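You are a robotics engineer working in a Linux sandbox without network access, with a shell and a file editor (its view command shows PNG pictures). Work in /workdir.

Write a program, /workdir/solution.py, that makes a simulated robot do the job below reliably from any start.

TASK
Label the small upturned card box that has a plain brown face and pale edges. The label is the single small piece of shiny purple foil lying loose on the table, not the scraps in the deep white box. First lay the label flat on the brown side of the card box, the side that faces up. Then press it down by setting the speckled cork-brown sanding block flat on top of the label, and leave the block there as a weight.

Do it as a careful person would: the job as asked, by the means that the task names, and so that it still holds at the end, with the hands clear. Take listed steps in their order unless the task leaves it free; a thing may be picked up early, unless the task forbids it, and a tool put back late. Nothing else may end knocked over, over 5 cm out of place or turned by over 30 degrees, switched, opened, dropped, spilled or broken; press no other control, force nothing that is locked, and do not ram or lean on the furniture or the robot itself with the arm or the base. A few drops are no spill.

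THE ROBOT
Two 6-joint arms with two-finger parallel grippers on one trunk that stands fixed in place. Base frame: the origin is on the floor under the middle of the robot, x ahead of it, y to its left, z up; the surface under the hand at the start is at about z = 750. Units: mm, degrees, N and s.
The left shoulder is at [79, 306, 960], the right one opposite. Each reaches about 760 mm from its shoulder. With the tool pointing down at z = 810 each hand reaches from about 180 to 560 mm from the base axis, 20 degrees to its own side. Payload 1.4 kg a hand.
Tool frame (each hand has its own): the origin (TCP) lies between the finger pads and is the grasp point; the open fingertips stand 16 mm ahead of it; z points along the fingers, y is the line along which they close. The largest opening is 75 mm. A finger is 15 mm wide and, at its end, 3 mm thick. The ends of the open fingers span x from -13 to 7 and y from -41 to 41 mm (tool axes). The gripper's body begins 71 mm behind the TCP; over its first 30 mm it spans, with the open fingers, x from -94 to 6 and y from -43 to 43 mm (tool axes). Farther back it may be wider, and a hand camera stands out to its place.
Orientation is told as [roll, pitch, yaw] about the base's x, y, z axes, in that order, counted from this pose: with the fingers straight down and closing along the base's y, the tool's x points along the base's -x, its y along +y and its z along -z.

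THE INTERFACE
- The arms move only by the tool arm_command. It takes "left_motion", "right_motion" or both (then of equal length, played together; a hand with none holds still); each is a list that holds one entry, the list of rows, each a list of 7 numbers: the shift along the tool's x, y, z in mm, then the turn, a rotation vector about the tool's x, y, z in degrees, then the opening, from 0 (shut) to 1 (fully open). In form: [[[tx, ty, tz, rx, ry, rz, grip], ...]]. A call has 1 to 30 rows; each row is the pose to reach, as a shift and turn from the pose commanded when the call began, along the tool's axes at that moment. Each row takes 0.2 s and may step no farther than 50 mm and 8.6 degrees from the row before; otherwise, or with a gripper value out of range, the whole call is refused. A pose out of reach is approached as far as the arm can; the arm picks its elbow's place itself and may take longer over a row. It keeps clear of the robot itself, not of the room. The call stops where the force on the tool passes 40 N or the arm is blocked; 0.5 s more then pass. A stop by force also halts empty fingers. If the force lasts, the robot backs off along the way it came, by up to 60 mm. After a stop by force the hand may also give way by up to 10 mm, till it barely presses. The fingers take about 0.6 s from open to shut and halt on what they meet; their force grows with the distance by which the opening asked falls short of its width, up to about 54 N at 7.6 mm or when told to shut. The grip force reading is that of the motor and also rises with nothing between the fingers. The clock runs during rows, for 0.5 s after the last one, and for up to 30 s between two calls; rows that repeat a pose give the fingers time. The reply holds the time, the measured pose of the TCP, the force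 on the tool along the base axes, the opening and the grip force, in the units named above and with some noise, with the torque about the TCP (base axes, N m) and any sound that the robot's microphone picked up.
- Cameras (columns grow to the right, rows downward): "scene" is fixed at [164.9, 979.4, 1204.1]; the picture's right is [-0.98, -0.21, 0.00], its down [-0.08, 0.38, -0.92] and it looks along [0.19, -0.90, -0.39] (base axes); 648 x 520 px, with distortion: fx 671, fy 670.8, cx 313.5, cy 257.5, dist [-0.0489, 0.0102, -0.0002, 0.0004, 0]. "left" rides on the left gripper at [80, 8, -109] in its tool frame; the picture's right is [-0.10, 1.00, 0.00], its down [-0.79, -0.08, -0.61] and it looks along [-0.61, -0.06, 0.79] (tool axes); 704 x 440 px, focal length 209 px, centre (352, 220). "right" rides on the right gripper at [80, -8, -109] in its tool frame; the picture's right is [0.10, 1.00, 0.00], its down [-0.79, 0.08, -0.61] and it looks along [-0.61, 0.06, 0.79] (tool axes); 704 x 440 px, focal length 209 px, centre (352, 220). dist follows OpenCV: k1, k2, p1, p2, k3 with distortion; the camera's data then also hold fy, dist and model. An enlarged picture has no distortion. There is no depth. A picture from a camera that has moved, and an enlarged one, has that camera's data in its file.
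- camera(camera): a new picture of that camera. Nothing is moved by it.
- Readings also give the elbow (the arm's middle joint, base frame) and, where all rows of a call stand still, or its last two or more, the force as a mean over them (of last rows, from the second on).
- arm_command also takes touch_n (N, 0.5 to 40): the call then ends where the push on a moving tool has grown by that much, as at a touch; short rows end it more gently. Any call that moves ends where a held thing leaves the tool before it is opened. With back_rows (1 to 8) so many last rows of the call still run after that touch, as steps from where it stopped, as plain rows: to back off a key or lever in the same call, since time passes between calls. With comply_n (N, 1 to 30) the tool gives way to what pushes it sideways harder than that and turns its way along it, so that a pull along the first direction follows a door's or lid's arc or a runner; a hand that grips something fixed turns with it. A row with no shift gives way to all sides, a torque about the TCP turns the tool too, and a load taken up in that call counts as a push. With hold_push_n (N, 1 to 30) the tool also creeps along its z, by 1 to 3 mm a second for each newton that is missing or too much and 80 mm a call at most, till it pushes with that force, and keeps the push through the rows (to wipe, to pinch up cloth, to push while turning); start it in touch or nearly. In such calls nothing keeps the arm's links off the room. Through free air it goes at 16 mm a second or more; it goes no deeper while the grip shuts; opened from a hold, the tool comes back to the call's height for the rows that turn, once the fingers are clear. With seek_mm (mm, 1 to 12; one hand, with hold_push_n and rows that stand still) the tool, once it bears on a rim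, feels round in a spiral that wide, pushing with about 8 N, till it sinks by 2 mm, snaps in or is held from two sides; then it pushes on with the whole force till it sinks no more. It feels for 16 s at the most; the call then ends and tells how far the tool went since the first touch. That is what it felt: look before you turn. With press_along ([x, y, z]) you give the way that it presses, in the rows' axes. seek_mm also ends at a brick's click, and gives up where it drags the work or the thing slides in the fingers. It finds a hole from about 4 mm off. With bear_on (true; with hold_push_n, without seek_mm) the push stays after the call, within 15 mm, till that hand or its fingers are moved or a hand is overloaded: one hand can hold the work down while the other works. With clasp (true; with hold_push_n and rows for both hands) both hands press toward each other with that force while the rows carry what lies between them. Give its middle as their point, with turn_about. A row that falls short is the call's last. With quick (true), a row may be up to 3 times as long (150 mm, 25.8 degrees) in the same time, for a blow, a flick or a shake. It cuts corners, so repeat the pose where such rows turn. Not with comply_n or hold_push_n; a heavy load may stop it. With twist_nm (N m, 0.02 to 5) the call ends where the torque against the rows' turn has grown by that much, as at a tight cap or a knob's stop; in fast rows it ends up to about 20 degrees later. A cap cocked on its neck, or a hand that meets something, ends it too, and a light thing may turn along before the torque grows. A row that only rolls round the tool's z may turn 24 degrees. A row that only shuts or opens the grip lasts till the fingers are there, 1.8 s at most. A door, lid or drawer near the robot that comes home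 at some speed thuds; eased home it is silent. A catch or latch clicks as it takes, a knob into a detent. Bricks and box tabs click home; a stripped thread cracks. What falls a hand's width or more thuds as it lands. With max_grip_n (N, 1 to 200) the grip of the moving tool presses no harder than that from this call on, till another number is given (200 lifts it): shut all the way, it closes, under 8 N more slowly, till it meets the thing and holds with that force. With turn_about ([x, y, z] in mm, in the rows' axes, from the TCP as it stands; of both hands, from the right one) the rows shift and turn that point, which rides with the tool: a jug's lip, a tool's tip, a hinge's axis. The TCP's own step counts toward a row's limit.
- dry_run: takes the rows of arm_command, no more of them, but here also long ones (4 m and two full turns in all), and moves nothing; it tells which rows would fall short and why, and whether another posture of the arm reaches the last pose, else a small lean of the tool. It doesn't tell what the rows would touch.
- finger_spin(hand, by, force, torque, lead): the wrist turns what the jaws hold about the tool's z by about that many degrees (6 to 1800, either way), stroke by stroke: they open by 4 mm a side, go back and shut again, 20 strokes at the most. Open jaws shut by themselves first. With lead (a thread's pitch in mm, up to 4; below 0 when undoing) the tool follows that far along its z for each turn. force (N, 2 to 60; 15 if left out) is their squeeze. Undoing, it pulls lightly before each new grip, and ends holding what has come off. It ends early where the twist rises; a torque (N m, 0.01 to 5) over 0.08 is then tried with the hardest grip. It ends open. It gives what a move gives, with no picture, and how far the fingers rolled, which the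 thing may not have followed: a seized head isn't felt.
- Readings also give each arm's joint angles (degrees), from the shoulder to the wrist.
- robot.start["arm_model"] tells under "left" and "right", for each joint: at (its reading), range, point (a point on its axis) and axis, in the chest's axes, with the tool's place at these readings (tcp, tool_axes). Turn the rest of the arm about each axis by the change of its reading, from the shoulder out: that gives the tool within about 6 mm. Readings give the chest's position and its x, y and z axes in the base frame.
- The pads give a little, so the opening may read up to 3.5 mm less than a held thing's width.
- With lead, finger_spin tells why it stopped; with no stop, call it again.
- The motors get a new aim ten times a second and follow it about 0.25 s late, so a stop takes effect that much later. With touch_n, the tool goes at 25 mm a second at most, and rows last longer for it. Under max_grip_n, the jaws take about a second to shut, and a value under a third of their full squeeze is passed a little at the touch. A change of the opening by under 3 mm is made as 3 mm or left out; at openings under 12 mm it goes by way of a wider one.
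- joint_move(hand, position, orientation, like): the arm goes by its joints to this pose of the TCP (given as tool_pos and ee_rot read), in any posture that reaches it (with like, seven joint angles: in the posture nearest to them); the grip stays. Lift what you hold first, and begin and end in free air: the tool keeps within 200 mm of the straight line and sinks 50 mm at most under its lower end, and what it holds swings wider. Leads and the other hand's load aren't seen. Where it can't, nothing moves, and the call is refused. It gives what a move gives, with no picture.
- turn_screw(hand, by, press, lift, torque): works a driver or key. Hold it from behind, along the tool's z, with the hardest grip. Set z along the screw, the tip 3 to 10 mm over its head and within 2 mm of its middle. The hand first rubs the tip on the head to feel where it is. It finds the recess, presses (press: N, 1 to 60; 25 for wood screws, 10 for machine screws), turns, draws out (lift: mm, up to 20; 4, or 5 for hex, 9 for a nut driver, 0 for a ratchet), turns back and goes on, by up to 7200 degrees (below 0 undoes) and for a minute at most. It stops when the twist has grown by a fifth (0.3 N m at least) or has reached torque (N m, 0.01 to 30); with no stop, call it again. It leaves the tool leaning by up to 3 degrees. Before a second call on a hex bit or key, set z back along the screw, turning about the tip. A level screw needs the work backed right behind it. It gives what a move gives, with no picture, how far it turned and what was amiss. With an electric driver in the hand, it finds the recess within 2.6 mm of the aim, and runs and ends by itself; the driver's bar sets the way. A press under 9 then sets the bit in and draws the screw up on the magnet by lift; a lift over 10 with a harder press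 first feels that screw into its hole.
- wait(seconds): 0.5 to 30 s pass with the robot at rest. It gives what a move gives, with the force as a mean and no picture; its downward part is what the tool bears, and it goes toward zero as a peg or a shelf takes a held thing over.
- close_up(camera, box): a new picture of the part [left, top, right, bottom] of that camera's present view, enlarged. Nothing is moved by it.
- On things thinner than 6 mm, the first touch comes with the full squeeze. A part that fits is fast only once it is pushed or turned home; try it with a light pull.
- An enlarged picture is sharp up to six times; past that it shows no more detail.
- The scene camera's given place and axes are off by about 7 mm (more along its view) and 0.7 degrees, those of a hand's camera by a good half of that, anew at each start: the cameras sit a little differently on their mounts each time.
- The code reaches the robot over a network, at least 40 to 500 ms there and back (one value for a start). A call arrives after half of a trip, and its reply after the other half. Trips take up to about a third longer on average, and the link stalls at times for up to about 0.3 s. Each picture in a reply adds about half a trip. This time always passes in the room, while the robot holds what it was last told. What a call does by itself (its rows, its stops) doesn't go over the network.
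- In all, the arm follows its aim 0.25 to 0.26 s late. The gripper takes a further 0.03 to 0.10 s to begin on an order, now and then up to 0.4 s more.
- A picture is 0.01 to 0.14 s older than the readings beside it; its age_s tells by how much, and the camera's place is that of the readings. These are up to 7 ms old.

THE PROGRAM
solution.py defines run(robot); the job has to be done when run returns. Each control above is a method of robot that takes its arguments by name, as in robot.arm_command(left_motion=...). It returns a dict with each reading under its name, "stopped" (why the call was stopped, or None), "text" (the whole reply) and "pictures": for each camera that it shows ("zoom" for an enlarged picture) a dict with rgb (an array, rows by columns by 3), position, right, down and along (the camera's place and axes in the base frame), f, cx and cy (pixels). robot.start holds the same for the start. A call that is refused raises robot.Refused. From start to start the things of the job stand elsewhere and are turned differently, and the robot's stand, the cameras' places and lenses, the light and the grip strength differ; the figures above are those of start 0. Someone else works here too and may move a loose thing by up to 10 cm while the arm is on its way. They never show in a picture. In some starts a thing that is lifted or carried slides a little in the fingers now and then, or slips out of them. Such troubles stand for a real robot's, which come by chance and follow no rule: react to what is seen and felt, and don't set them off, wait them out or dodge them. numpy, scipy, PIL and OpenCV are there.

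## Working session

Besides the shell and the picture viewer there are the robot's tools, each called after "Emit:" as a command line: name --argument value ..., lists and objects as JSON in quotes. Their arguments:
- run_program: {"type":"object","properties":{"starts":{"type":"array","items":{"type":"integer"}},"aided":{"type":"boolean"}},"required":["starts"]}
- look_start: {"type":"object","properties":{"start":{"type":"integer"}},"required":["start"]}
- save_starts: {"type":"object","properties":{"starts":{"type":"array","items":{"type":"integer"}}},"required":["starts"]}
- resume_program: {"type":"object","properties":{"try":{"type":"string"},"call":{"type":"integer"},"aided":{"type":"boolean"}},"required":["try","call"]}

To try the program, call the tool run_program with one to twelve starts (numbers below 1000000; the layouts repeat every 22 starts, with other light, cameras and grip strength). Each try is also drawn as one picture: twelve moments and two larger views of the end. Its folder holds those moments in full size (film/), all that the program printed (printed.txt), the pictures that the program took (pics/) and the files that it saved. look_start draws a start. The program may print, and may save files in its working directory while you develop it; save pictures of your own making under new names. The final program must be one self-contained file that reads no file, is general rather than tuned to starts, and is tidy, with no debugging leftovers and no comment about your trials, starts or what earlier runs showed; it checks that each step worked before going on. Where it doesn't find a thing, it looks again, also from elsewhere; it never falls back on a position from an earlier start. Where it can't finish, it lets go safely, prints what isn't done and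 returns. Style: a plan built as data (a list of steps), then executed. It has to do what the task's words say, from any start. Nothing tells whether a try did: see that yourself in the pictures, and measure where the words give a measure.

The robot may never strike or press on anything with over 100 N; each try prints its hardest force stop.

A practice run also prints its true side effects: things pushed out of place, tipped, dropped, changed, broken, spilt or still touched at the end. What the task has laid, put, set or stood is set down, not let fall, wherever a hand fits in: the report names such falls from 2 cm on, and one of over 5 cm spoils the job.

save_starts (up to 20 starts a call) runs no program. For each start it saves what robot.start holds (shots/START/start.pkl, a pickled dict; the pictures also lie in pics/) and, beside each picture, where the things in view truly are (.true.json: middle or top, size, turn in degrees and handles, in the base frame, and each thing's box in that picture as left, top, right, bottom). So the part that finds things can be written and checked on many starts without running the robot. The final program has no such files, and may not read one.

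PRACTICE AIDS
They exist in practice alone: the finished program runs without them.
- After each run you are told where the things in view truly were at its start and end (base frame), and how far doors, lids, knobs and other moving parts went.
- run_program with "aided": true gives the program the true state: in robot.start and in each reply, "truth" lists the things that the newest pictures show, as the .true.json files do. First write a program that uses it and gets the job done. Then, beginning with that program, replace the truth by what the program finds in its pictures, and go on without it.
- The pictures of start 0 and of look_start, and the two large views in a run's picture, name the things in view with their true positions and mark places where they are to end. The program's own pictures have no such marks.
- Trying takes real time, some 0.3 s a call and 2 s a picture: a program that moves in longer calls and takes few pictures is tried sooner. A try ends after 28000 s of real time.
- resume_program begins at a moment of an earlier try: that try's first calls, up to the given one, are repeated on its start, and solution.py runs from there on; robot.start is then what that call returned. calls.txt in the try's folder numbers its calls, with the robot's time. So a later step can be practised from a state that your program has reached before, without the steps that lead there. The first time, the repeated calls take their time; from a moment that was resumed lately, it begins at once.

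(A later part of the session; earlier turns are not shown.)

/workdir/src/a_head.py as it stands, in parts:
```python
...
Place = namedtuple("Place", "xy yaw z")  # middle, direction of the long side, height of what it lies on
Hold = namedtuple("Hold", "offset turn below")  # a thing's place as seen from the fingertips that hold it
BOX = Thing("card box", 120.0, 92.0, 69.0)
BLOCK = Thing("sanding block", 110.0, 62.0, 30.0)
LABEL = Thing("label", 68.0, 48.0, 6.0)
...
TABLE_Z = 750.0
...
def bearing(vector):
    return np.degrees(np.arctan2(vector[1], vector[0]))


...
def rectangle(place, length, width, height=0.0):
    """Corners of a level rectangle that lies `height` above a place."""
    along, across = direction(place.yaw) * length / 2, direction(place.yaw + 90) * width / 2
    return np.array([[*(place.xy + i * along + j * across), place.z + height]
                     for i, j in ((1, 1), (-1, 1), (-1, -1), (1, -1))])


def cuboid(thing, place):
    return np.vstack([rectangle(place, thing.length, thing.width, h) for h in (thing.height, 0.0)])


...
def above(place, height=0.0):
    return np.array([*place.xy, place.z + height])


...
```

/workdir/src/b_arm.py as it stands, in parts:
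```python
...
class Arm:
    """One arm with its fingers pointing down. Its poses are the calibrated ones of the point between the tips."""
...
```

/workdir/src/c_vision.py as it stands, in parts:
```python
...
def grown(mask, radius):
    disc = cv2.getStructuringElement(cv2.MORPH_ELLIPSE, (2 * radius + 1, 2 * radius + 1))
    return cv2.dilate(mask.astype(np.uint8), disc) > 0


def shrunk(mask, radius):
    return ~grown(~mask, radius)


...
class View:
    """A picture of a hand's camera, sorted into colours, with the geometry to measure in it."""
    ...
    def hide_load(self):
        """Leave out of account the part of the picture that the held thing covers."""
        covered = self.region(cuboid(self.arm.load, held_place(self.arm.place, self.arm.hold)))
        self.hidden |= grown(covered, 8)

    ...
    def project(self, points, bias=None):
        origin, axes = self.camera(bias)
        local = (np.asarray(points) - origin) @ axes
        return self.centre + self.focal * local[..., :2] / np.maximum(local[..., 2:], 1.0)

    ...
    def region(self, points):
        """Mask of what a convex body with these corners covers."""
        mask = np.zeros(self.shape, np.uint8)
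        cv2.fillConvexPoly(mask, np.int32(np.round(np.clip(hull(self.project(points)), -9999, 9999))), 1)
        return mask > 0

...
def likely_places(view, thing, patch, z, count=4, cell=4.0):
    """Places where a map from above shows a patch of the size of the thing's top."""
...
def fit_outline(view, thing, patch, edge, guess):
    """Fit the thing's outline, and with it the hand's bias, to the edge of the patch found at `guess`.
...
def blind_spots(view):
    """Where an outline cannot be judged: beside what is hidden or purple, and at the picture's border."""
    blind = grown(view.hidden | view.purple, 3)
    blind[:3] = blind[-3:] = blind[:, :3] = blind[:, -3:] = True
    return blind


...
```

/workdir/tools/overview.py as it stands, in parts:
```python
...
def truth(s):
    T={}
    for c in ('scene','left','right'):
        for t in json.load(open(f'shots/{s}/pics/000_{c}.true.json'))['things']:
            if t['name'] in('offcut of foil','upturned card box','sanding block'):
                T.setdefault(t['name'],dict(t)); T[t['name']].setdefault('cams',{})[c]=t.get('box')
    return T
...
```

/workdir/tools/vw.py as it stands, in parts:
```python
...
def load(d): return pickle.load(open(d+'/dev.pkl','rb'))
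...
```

View /workdir/view/a.png

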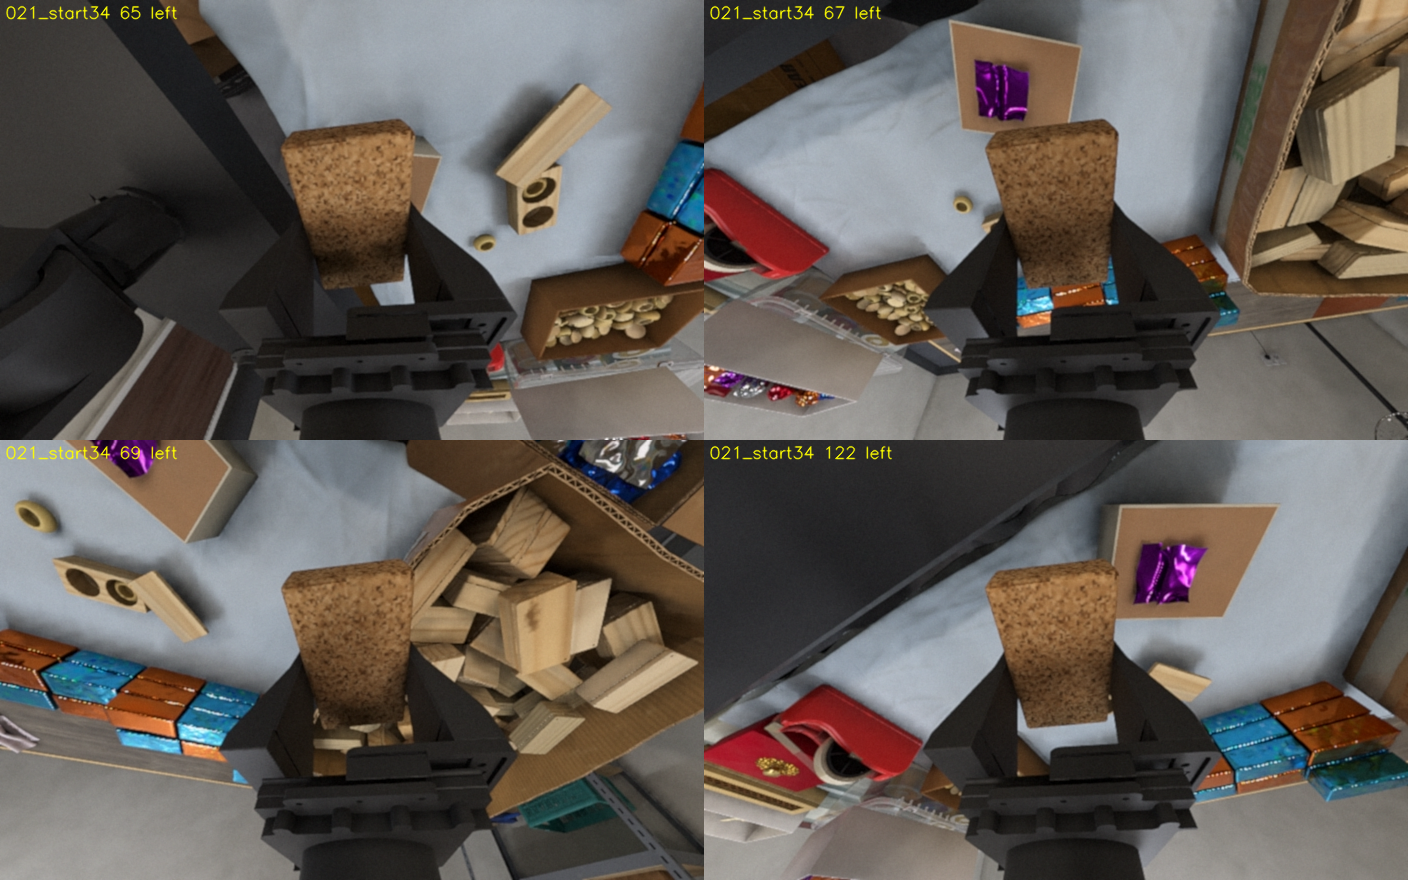

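```bash
cd /workdir && cat > tools/creep.py <<'EOF'
import pickle,sys,numpy as np
for d in sys.argv[1:]:
    D=pickle.load(open(d+'/dev.pkl','rb')); print('--',d); prev=None
    for i,o in enumerate(D['log']):
        T={t['name']:t for t in (o.get('truth') or []) if t['centre'][2]<900}
        b,l=T.get('sanding block'),T.get('offcut of foil')
        if b and 810<b['foot_top_z'][0]<840 and 'left_tool_pos' in o:
            s=(tuple(b['centre']),l and tuple(l['centre']),tuple(b['foot_top_z']))
            if s!=prev or o['left_grip_width']<70: print(i,o['t'],'z',o['left_tool_pos'][2],'w',o['left_grip_width'],'F',o['left_ft_force'],'blk',b['centre'],b['foot_top_z'],'tilt',b.get('tilt'),'y',b['yaw'],'lab',l and l['centre'],l and l['lies_open'])
            prev=s
EOF
python3 tools/creep.py runs/021_*; sed -n '/===== pick up the block/,/===== set the block/p' runs/021_start36/dev.txt | cut -c1-250; grep LOOK runs/021_start36/dev.txt | cut -c1-200
```

```text
-- runs/021_start22
48 103.0 z 839.0 w 61.2 F [2.9, 0.8, 2.7] blk [421.0, 444.0, 835.0] [819.0, 851.0] tilt 1 y 26.0 lab [420.0, 445.0, 819.0] 1.0
49 104.2 z 838.3 w 61.2 F [4.2, 0.7, 3.9] blk [420.0, 444.0, 834.0] [818.0, 850.0] tilt 1 y 26.0 lab [422.0, 446.0, 819.0] 1.0
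50 105.5 z 837.7 w 61.2 F [-0.8, -0.7, 4.4] blk [420.0, 444.0, 834.0] [818.0, 850.0] tilt 1 y 25.0 lab [431.0, 451.0, 819.0] 1.0
51 107.2 z 838.8 w 75.0 F [-3.0, -1.4, -0.4] blk [419.0, 444.0, 834.0] [819.0, 849.0] tilt 0 y 25.0 lab [433.0, 452.0, 819.0] 1.0
-- runs/021_start26
44 89.7 z 862.5 w 61.0 F [0.6, -0.3, 0.9] blk [362.0, 234.0, 856.0] [839.0, 872.0] tilt 2 y 47.0 lab [363.0, 232.0, 823.0] 0.82
46 92.4 z 841.3 w 61.0 F [-1.1, -0.3, 3.2] blk [366.0, 237.0, 835.0] [819.0, 851.0] tilt 1 y 47.0 lab [363.0, 233.0, 819.0] 0.93
47 93.6 z 840.8 w 61.0 F [1.9, 0.6, 5.8] blk [365.0, 236.0, 834.0] [818.0, 850.0] tilt 1 y 47.0 lab [363.0, 233.0, 819.0] 0.95
48 94.9 z 838.2 w 75.1 F [0.5, 0.4, 2.5] blk [366.0, 237.0, 834.0] [819.0, 849.0] tilt 0 y 47.0 lab [363.0, 234.0, 819.0] 0.94
-- runs/021_start34
171 378.4 z 838.1 w 61.3 F [-0.6, 0.1, 2.2] blk [266.0, 212.0, 836.0] [820.0, 852.0] tilt 2 y -57.0 lab [266.0, 213.0, 820.0] 0.46
172 379.8 z 837.1 w 61.3 F [-0.3, -0.3, 3.0] blk [266.0, 212.0, 835.0] [819.0, 851.0] tilt 2 y -57.0 lab [266.0, 212.0, 819.0] 0.47
173 381.2 z 836.1 w 61.3 F [0.6, -0.4, 5.9] blk [266.0, 213.0, 834.0] [818.0, 850.0] tilt 1 y -57.0 lab [264.0, 207.0, 819.0] 0.47
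174 382.8 z 835.6 w 61.3 F [-0.5, -0.3, 6.8] blk [266.0, 213.0, 834.0] [818.0, 850.0] tilt 1 y -57.0 lab [259.0, 198.0, 819.0] 0.44
175 384.2 z 833.4 w 75.0 F [1.0, -0.2, 5.4] blk [266.0, 213.0, 834.0] [818.0, 849.0] tilt 1 y -57.0 lab [259.0, 198.0, 819.0] 0.44
176 387.6 z 871.9 w 75.0 F [-0.3, -0.5, -2.6] blk [266.0, 213.0, 834.0] [819.0, 850.0] tilt 1 y -57.0 lab [259.0, 198.0, 819.0] 0.44
-- runs/021_start36
42 82.0 z 860.3 w 61.1 F [0.5, -1.0, 1.2] blk [331.0, 266.0, 849.0] [832.0, 867.0] tilt 3 y 3.0 lab [332.0, 264.0, 823.0] 0.98
44 84.9 z 845.4 w 61.1 F [-1.6, -0.1, 8.2] blk [332.0, 265.0, 835.0] [818.0, 852.0] tilt 2 y 3.0 lab [349.0, 263.0, 820.0] 1.0
45 86.6 z 846.5 w 74.9 F [0.1, -0.5, 0.9] blk [331.0, 266.0, 834.0] [819.0, 849.0] tilt 0 y 3.0 lab [354.0, 264.0, 819.0] 1.0
 28  51.8 ===== pick up the block
 29  55.7 l move [361.3 -28.3 864. ] y-48 p0 v36 err [ 0.5  0.6  0.9] dy-0.1 F [-5.1  5.9 -1.6] w74.9 
 30  55.7 l LOOK  sand[-2.2  2.  -0.3] | b [-0.7 -2.8  2. ] sd [ 0.6  0.7  1.3] tw-0.4 m [ 4.1  0.5 -2.3] 5 
 31  59.0 l move [346.6  -2.  864. ] y-87 p0 v36 err [-0.   0.1 -1.7] dy-0.2 F [ 4.1 -4.8  0.5] w74.9 
 32  61.0 l move [346.6  -2.  794. ] y-86 p0 v22 err [ 0.3 -0.1  0.9] dy0.0 F [-0.3  0.1  2. ] w74.9 
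 33  61.0 l LOOK  sand[ 1.6  2.8 -0.2] | b [-0.7 -2.9  3.3] sd [ 0.6  0.7  0.9] tw-0.4 m [ 4.1  0.5 -2.3] 5 
 34  64.5 l move [350.3  -1.2 760. ] y-86 p0 v5 err [-0.5  0.5  0.2] dy-0.3 F [-0.4 -0.8  1.3] w74.9 
 35  66.7 l grip 50.0 w 61.1 F 1.2 [349.4  -0.  758. ] foil[332, 264, 823] L67/63 W48/41 y1 z[0, 0, 4, 6] o0.98 sand[349.0, -8.0, 765.0] y-86.0 ft[750.0, 780.0]
 36  68.8 l move [349.4  -0.  778. ] y-86 p0 v5 err [ 0.9 -0.7 -1.8] dy0.0 F [ 2.  -3.4 -1.8] w61.1 sand[349.0, -9.0, 782.0] y-86.0 ft[767.0, 798.0]
 37  70.9 l move [350.3  -0.7 864. ] y-86 p0 v22 err [-0.2  1.7 -2.6] dy0.0 F [-0.5 -0.2 -2.5] w61.1 sand[349.0, -8.0, 868.0] y-86.0 ft[852.0, 883.0]
 38  70.9 l LOOK  | b [-0.7 -2.9  3.3] sd [ 0.6  0.7  0.9] tw-0.4 m [ 4.1  0.5 -2.3] 5 hold [ 4.  0.] 8.0
 38  70.9 #### pick foil[332, 264, 823] L67/63 W48/41 y1 z[0, 0, 4, 6] o0.98 
 38  70.9 ===== set the block on the label
  0   0.0 r LOOK  card[ 9.   0.4 -1.8] sand[ 3.1 -3.9 -2.3] labe[ 6.9 -3.2 -1.1] | b [ 0.1 -0.6  4.1] sd [ 0.4  0.5  2.7] tw0.0 m [ 3.4 -3.9 -2.1] 1 
  0   0.0 l LOOK  card[-0.4 -0.3 -0.6] sand[-0.1 -7.8  0.5] labe[-0.1 -2.5  1.2] | b [-0.8 -2.7  1.2] sd [ 0.6  0.7  1.6] tw0.0 m [ 4.2  0.5 -2.3] 1 
  4   7.1 l LOOK  card[-0.5 -1.3 -0.7] sand[-1.6 -9.4  0.1] labe[-1.2 -2.9  0.5] | b [-0.8 -2.8  0.9] sd [ 0.4  0.5  1.2] tw0.0 m [ 4.1  0.5 -2.2] 2 
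  6  10.0 l LOOK  card[ 0.1  2.6 -0.6] sand[-4.4 -4.  -0.3] labe[-2.1  0.8 -1.6] | b [-0.4 -2.5  3.3] sd [ 0.4  0.6  1.3] tw-0.5 m [ 4.1  0.5 -2.3] 3 
  9  15.6 l LOOK  labe[-1.2  2.7  0.9] | b [-0.4 -2.5  3.3] sd [ 0.4  0.6  1.3] tw-0.5 m [ 4.2  0.5 -2.3] 4 
 15  32.1 l LOOK  card[ 1.4  4.2 -0.9] sand[-2.4  0.1  0.3] | b [-0.6 -2.4  1.2] sd [ 0.5  0.6  1.4] tw-0.5 m [ 4.2  0.5 -2.3] 4 hold [-1.2  7.8] 0.9
 17  35.0 l LOOK  card[ 1.2  3.6 -1. ] | b [-0.6 -2.5  1.8] sd [ 0.5  0.7  0.5] tw-0.4 m [ 4.2  0.5 -2.3] 4 hold [-1.2  7.6] 0.9
 28  51.8 l LOOK  card[ 1.2  2.  -1.2] sand[-4.6 -1.9 -0.4] labe[ 1.9  2.8  0.5]^ | b [-0.8 -2.7  1.9] sd [ 0.5  0.6  1.2] tw-0.7 m [ 4.2  0.5 -2.3] 4 
 30  55.7 l LOOK  sand[-2.2  2.  -0.3] | b [-0.7 -2.8  2. ] sd [ 0.6  0.7  1.3] tw-0.4 m [ 4.1  0.5 -2.3] 5 
 33  61.0 l LOOK  sand[ 1.6  2.8 -0.2] | b [-0.7 -2.9  3.3] sd [ 0.6  0.7  0.9] tw-0.4 m [ 4.1  0.5 -2.3] 5 
 38  70.9 l LOOK  | b [-0.7 -2.9  3.3] sd [ 0.6  0.7  0.9] tw-0.4 m [ 4.1  0.5 -2.3] 5 hold [ 4.  0.] 8.0
 40  77.4 l LOOK  card[ 0.3  2.6 -1. ] labe[ 1.3  2.4  0.7]^ | b [-0.2 -2.2  2.6] sd [ 0.4  0.3  0.9] tw-0.5 m [ 4.1  0.5 -2.3] 5 hold [ 5.8  0. ] 8.0
```

```bash
cd /workdir && cat > tools/replay.py <<'EOF'
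import sys,pickle,copy,time
exec(''.join(open(f'/workdir/src/{n}.py').read() for n in('a_head','b_arm','c_vision','d_job')))
np.set_printoptions(precision=1,suppress=True,linewidth=200,sign=' ')
TH={t.name:t for t in(BOX,BLOCK,LABEL)}
class Fake:
    def __init__(s,start): s.start=start
def views(d,ns=None):
    D=pickle.load(open(d+'/dev.pkl','rb')); A={h:Arm(Fake(D['start']),h) for h in('left','right')}
    for v in D['views']:
        if ns and v['n'] not in ns: continue
        a=A[v['side']]; a.joints=v['joints']; a.width=v['width']; a.pitch=v['pitch']; a.white=v['white']
        a.load=TH.get(v['load']); a.hold=v['hold'] and Hold(*v['hold']); a.calibration.__dict__.update(copy.deepcopy(v['cal'])); a.calibration.sightings={}
        view=View(a,v['pic']); view.rec=v; view.places={TH[k]:Place(*p) for k,p in v['places'].items()}
        view.truth={TH[k]:t for k,t in v['truth'].items()}
        yield view
def tplace(th,t):
    if th is LABEL:
        c=np.array(t['own_corners']); return Place(np.array(t['centre'][:2]),bearing((c[2]-c[1]+c[3]-c[0])[:2]),t['centre'][2]-4)
    return Place(np.array(t['centre'][:2]),t['yaw']+(90 if th is BOX else 0),t['foot_top_z'][0])
EOF
cat > /tmp/t.py <<'EOF'
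exec(open('/workdir/tools/replay.py').read())
for v in views('runs/021_start34',[67]):
    v.hide_load()
    patch = grown(shrunk(v.brown & ~v.hidden, 1), 1); edge = grown(v.pale, 3) & ~blind_spots(v)
    for g in list(likely_places(v,BOX,patch,TABLE_Z))+[tplace(BOX,v.truth[BOX])]:
        f=fit_outline(v,BOX,patch,edge,g); print(g,f and (f.place,f.bias,f.support,f.doubt))
    im=np.zeros((*v.shape,3),np.uint8); im[v.pale]=200; im[v.brown]=(0,100,200); im[v.purple]=(200,0,200); im[v.hidden]//=3
    cv2.imwrite('view/a.png',im)
EOF
python3 /tmp/t.py
```

```text
Place(xy=array([ 562.,  476.]), yaw=np.float64(7.5), z=750.0) (Place(xy=array([ 561.,  477.]), yaw=np.float64(-1.265019924841913), z=750.0), array([ 1.5, -2.3,  2. ]), np.float64(0.3875968992248062), np.float64(0.5968992248062015))
Place(xy=array([ 346.,  504.]), yaw=np.float64(82.5), z=750.0) (Place(xy=array([ 344.9,  502.2]), yaw=np.float64(84.6890507627047), z=750.0), array([ 0.6, -1.9,  1.3]), np.float64(0.28620689655172415), np.float64(0.30689655172413793))
Place(xy=array([ 470., -120.]), yaw=np.float64(82.5), z=750.0) None
Place(xy=array([ 514.,  476.]), yaw=np.float64(172.5), z=750.0) (Place(xy=array([ 509.3,  480.1]), yaw=np.float64(176.30934673366164), z=750.0), array([ 1.7, -1.6,  2.2]), np.float64(0.4697986577181208), np.float64(0.5302013422818792))
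Place(xy=array([ 264.,  207.]), yaw=243.0, z=750.0) (Place(xy=array([ 263. ,  207.7]), yaw=np.float64(241.0703295768698), z=750.0), array([ 1., -2.,  2.]), np.float64(0.757847533632287), np.float64(0.0))
```

View /workdir/view/a.png

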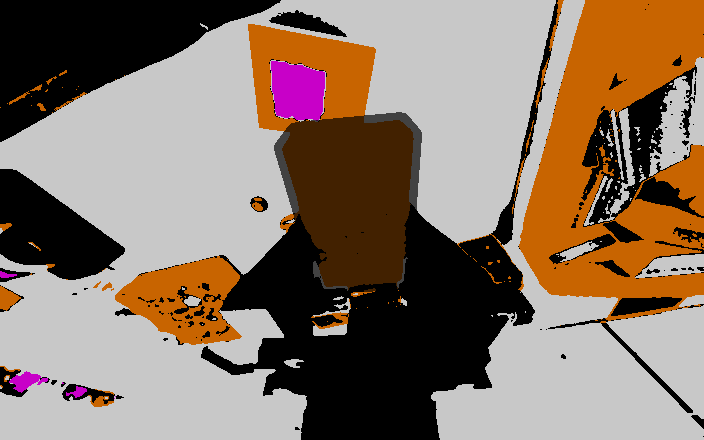

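```bash
cd /workdir && cat > /tmp/t.py <<'EOF'
exec(open('/workdir/tools/replay.py').read())
rows=[]
for d in ['021_start22','021_start26','021_start34','021_start36']:
    vs=list(views('runs/'+d)); v=vs[-1]
    rgb=v.rec['pic']['rgb'].astype(np.float32)+2
    red=np.log(cv2.GaussianBlur(rgb,(0,0),0.8)[...,0])
    g=np.abs(cv2.GaussianBlur(red,(0,0),0.6)-cv2.GaussianBlur(red,(0,0),2.5))
    inner=shrunk(v.brown,3).astype(np.float32)
    gm=cv2.GaussianBlur(g*inner,(0,0),3)/np.maximum(cv2.GaussianBlur(inner,(0,0),3),1e-3)
    B=tplace(BLOCK,v.truth[BLOCK]); X=tplace(BOX,v.truth[BOX])
    top=shrunk(v.region(rectangle(B,110,62,30)),3); face=v.region(rectangle(X,116,88,69))&~grown(v.region(cuboid(BLOCK,B)),4)&(inner>0)
    print(d,'top',np.percentile(gm[top],[5,50,95])*100,'face',np.percentile(gm[face],[5,50,95])*100 if face.any() else None,face.sum())
    c=np.int32(v.project(above(B,30))); w=np.s_[c[1]-100:c[1]+100,c[0]-90:c[0]+90]
    rows.append(np.vstack([v.rec['pic']['rgb'][...,::-1][w],cv2.applyColorMap(np.uint8(np.clip(gm*v.brown*4000,0,255)),cv2.COLORMAP_JET)[w]]))
cv2.imwrite('view/a.png',cv2.resize(np.hstack(rows),None,fx=2,fy=2,interpolation=cv2.INTER_CUBIC))
EOF
python3 /tmp/t.py
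```

```text
021_start22 top [ 2.3  3.3  5.5] face [ 1.6  3.4  5.1] 405
021_start26 top [ 1.9  2.9  6.6] face [ 1.5  2.8  7.4] 362
021_start34 top [ 2.2  3.2  6.1] face [ 0.5  0.8  4.4] 1842
021_start36 top [ 2.5  3.6  5.3] face [ 1.6  4.5  5.5] 225
```

View /workdir/view/a.png

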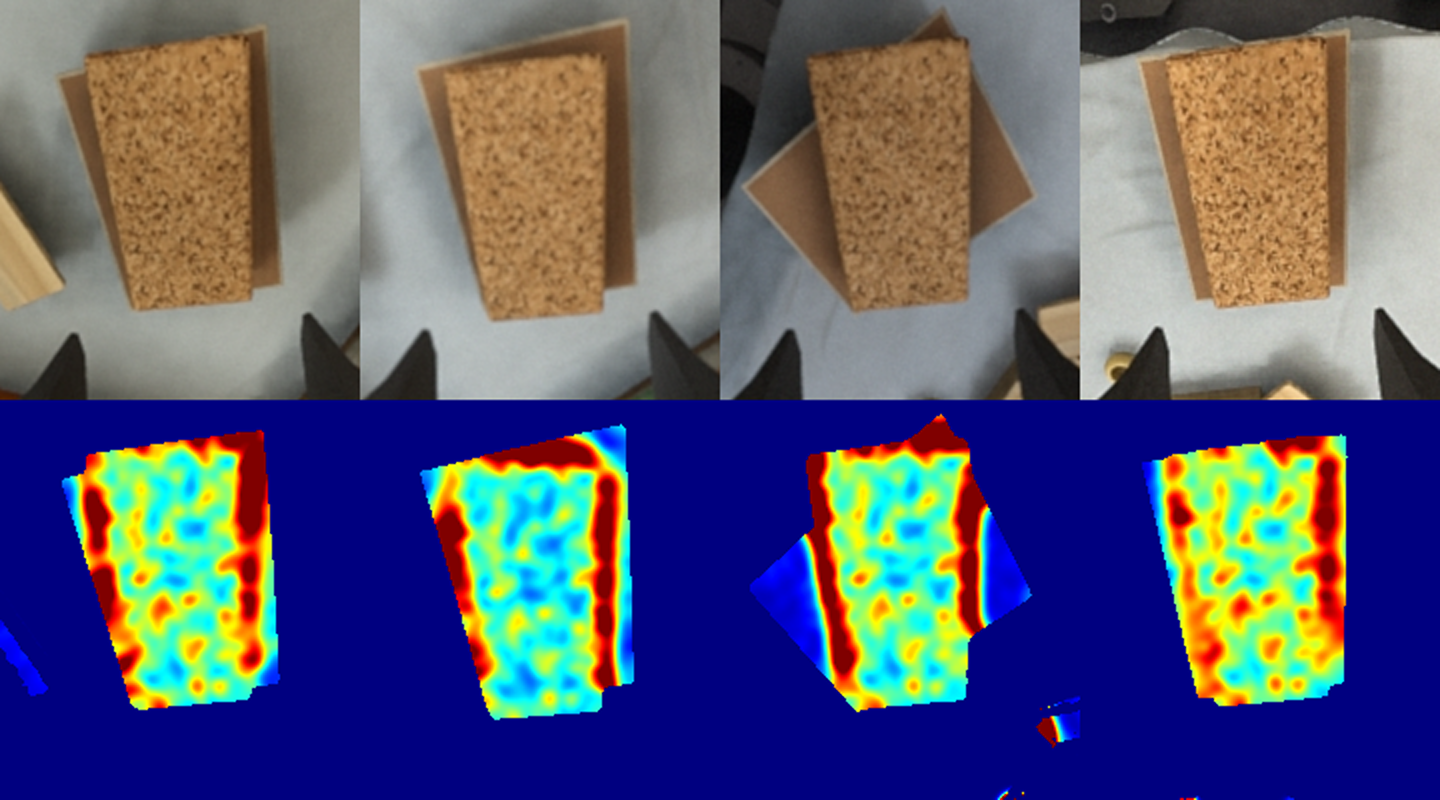

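```bash
cd /workdir && cat > /tmp/t.py <<'EOF'
exec(open('/workdir/tools/replay.py').read())
rows=[]
for d in ['021_start22','021_start26','021_start34','021_start36']:
    vs=list(views('runs/'+d)); v=vs[-1]
    rgb=v.rec['pic']['rgb'].astype(np.float32)+2
    red=np.log(cv2.GaussianBlur(rgb,(0,0),0.8)[...,0])
    gm=np.sqrt(np.maximum(cv2.cornerMinEigenVal(red,7),0))
    B=tplace(BLOCK,v.truth[BLOCK]); X=tplace(BOX,v.truth[BOX])
    top=shrunk(v.region(rectangle(B,110,62,30)),3); face=v.region(rectangle(X,116,88,69))&~grown(v.region(cuboid(BLOCK,B)),4)&v.brown
    print(d,'top',np.percentile(gm[top],[1,5,50,95])*100,'face',np.percentile(gm[face],[5,50,95])*100 if face.any() else None,face.sum())
    for u in vs:
        if u.arm.load is not BLOCK and BOX in u.truth and u is not v:
            X=tplace(BOX,u.truth[BOX]); face=shrunk(u.region(rectangle(X,116,88,69))&u.brown,4)
            r=np.log(cv2.GaussianBlur(u.rec['pic']['rgb'].astype(np.float32)+2,(0,0),0.8)[...,0]); g=np.sqrt(np.maximum(cv2.cornerMinEigenVal(r,7),0))
            if face.sum()>2000: print('     ',u.rec['n'],np.percentile(g[face],[50,95,99])*100)
    c=np.int32(v.project(above(B,30))); w=np.s_[c[1]-100:c[1]+100,c[0]-90:c[0]+90]
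    rows.append(np.vstack([v.rec['pic']['rgb'][...,::-1][w],cv2.applyColorMap(np.uint8(np.clip(gm*v.brown*6000,0,255)),cv2.COLORMAP_JET)[w]]))
cv2.imwrite('view/a.png',np.hstack(rows))
EOF
python3 /tmp/t.py
```

```text
021_start22 top [ 2.1  2.7  4.6  7.2] face [ 0.7  1.1  3.2] 956
      4 [ 0.4  0.6  0.7]
      6 [ 0.3  0.5  0.6]
      19 [ 0.4  0.6  0.7]
      21 [ 0.5  1.2  1.7]
      32 [ 0.5  1.1  1.8]
      44 [ 0.5  1.2  2.1]
      47 [ 4.7  7.9  9.5]
      54 [ 4.7  7.8  9.9]
021_start26 top [ 1.6  2.1  3.7  6. ] face [ 0.7  1.1  2.6] 856
      0 [ 0.7  0.9  1.1]
      0 [ 0.4  0.7  2. ]
      4 [ 0.4  0.6  0.8]
      18 [ 0.5  0.7  0.8]
      20 [ 0.6  1.1  1.6]
      29 [ 0.5  1.   1.6]
      42 [ 0.5  1.4  2.4]
      45 [ 3.9  6.9  8.7]
      51 [ 3.8  6.6  8.4]
021_start34 top [ 2.1  2.6  4.3  6.9] face [ 0.6  1.   3.1] 2367
      0 [ 0.3  0.4  0.6]
      0 [ 0.5  0.7  0.8]
      4 [ 0.6  0.9  1. ]
      9 [ 0.5  0.8  0.9]
      15 [ 0.5  0.7  0.8]
      17 [ 0.6  0.8  0.9]
      19 [ 0.7  1.3  1.6]
      28 [ 0.6  1.1  1.8]
      65 [ 4.5  7.5  8.7]
      67 [ 0.7  3.7  5.8]
      69 [ 0.6  1.   1.9]
      71 [ 0.6  1.5  2.2]
      73 [ 0.6  1.5  2.2]
      75 [  4.7   7.7  10.5]
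      84 [ 4.5  7.4  8.8]
      86 [ 0.6  3.6  5.8]
      88 [ 0.5  1.1  2. ]
      90 [ 0.6  1.5  2.2]
      92 [ 0.6  1.5  2.2]
      94 [  4.7   7.8  10.2]
      103 [ 4.6  7.6  8.9]
      104 [ 4.5  7.4  8.5]
      106 [ 0.6  3.5  5.6]
      108 [ 0.6  1.1  2.1]
      110 [ 0.7  1.5  2.2]
      112 [ 0.7  1.4  2.3]
      114 [  4.7   7.8  10.2]
      122 [ 0.6  1.5  3.6]
      123 [ 0.6  1.5  3.7]
      134 [ 0.6  1.1  1.8]
      137 [ 0.8  1.4  2.1]
      143 [ 0.5  0.8  1. ]
      145 [ 0.5  0.7  0.8]
      147 [ 0.7  1.2  1.7]
      156 [ 0.6  1.   1.9]
      168 [ 2.   6.5  8.5]
      170 [  4.3   7.8  10.1]
      179 [ 4.1  7.2  8.8]
021_start36 top [ 2.5  3.1  5.2  8. ] face [ 0.7  1.1  2.6] 842
      0 [ 0.4  0.6  0.8]
      0 [ 0.6  0.9  1. ]
      4 [ 0.7  1.   1.2]
      6 [ 0.5  0.7  0.8]
      9 [ 0.5  0.7  0.8]
      15 [ 0.5  0.7  0.8]
      17 [ 0.6  0.8  1. ]
      19 [ 0.8  1.4  2. ]
      28 [ 0.7  1.2  1.7]
      40 [ 0.7  1.5  2.6]
      43 [  5.3   8.6  10.5]
      48 [ 5.2  8.2  9.8]
```

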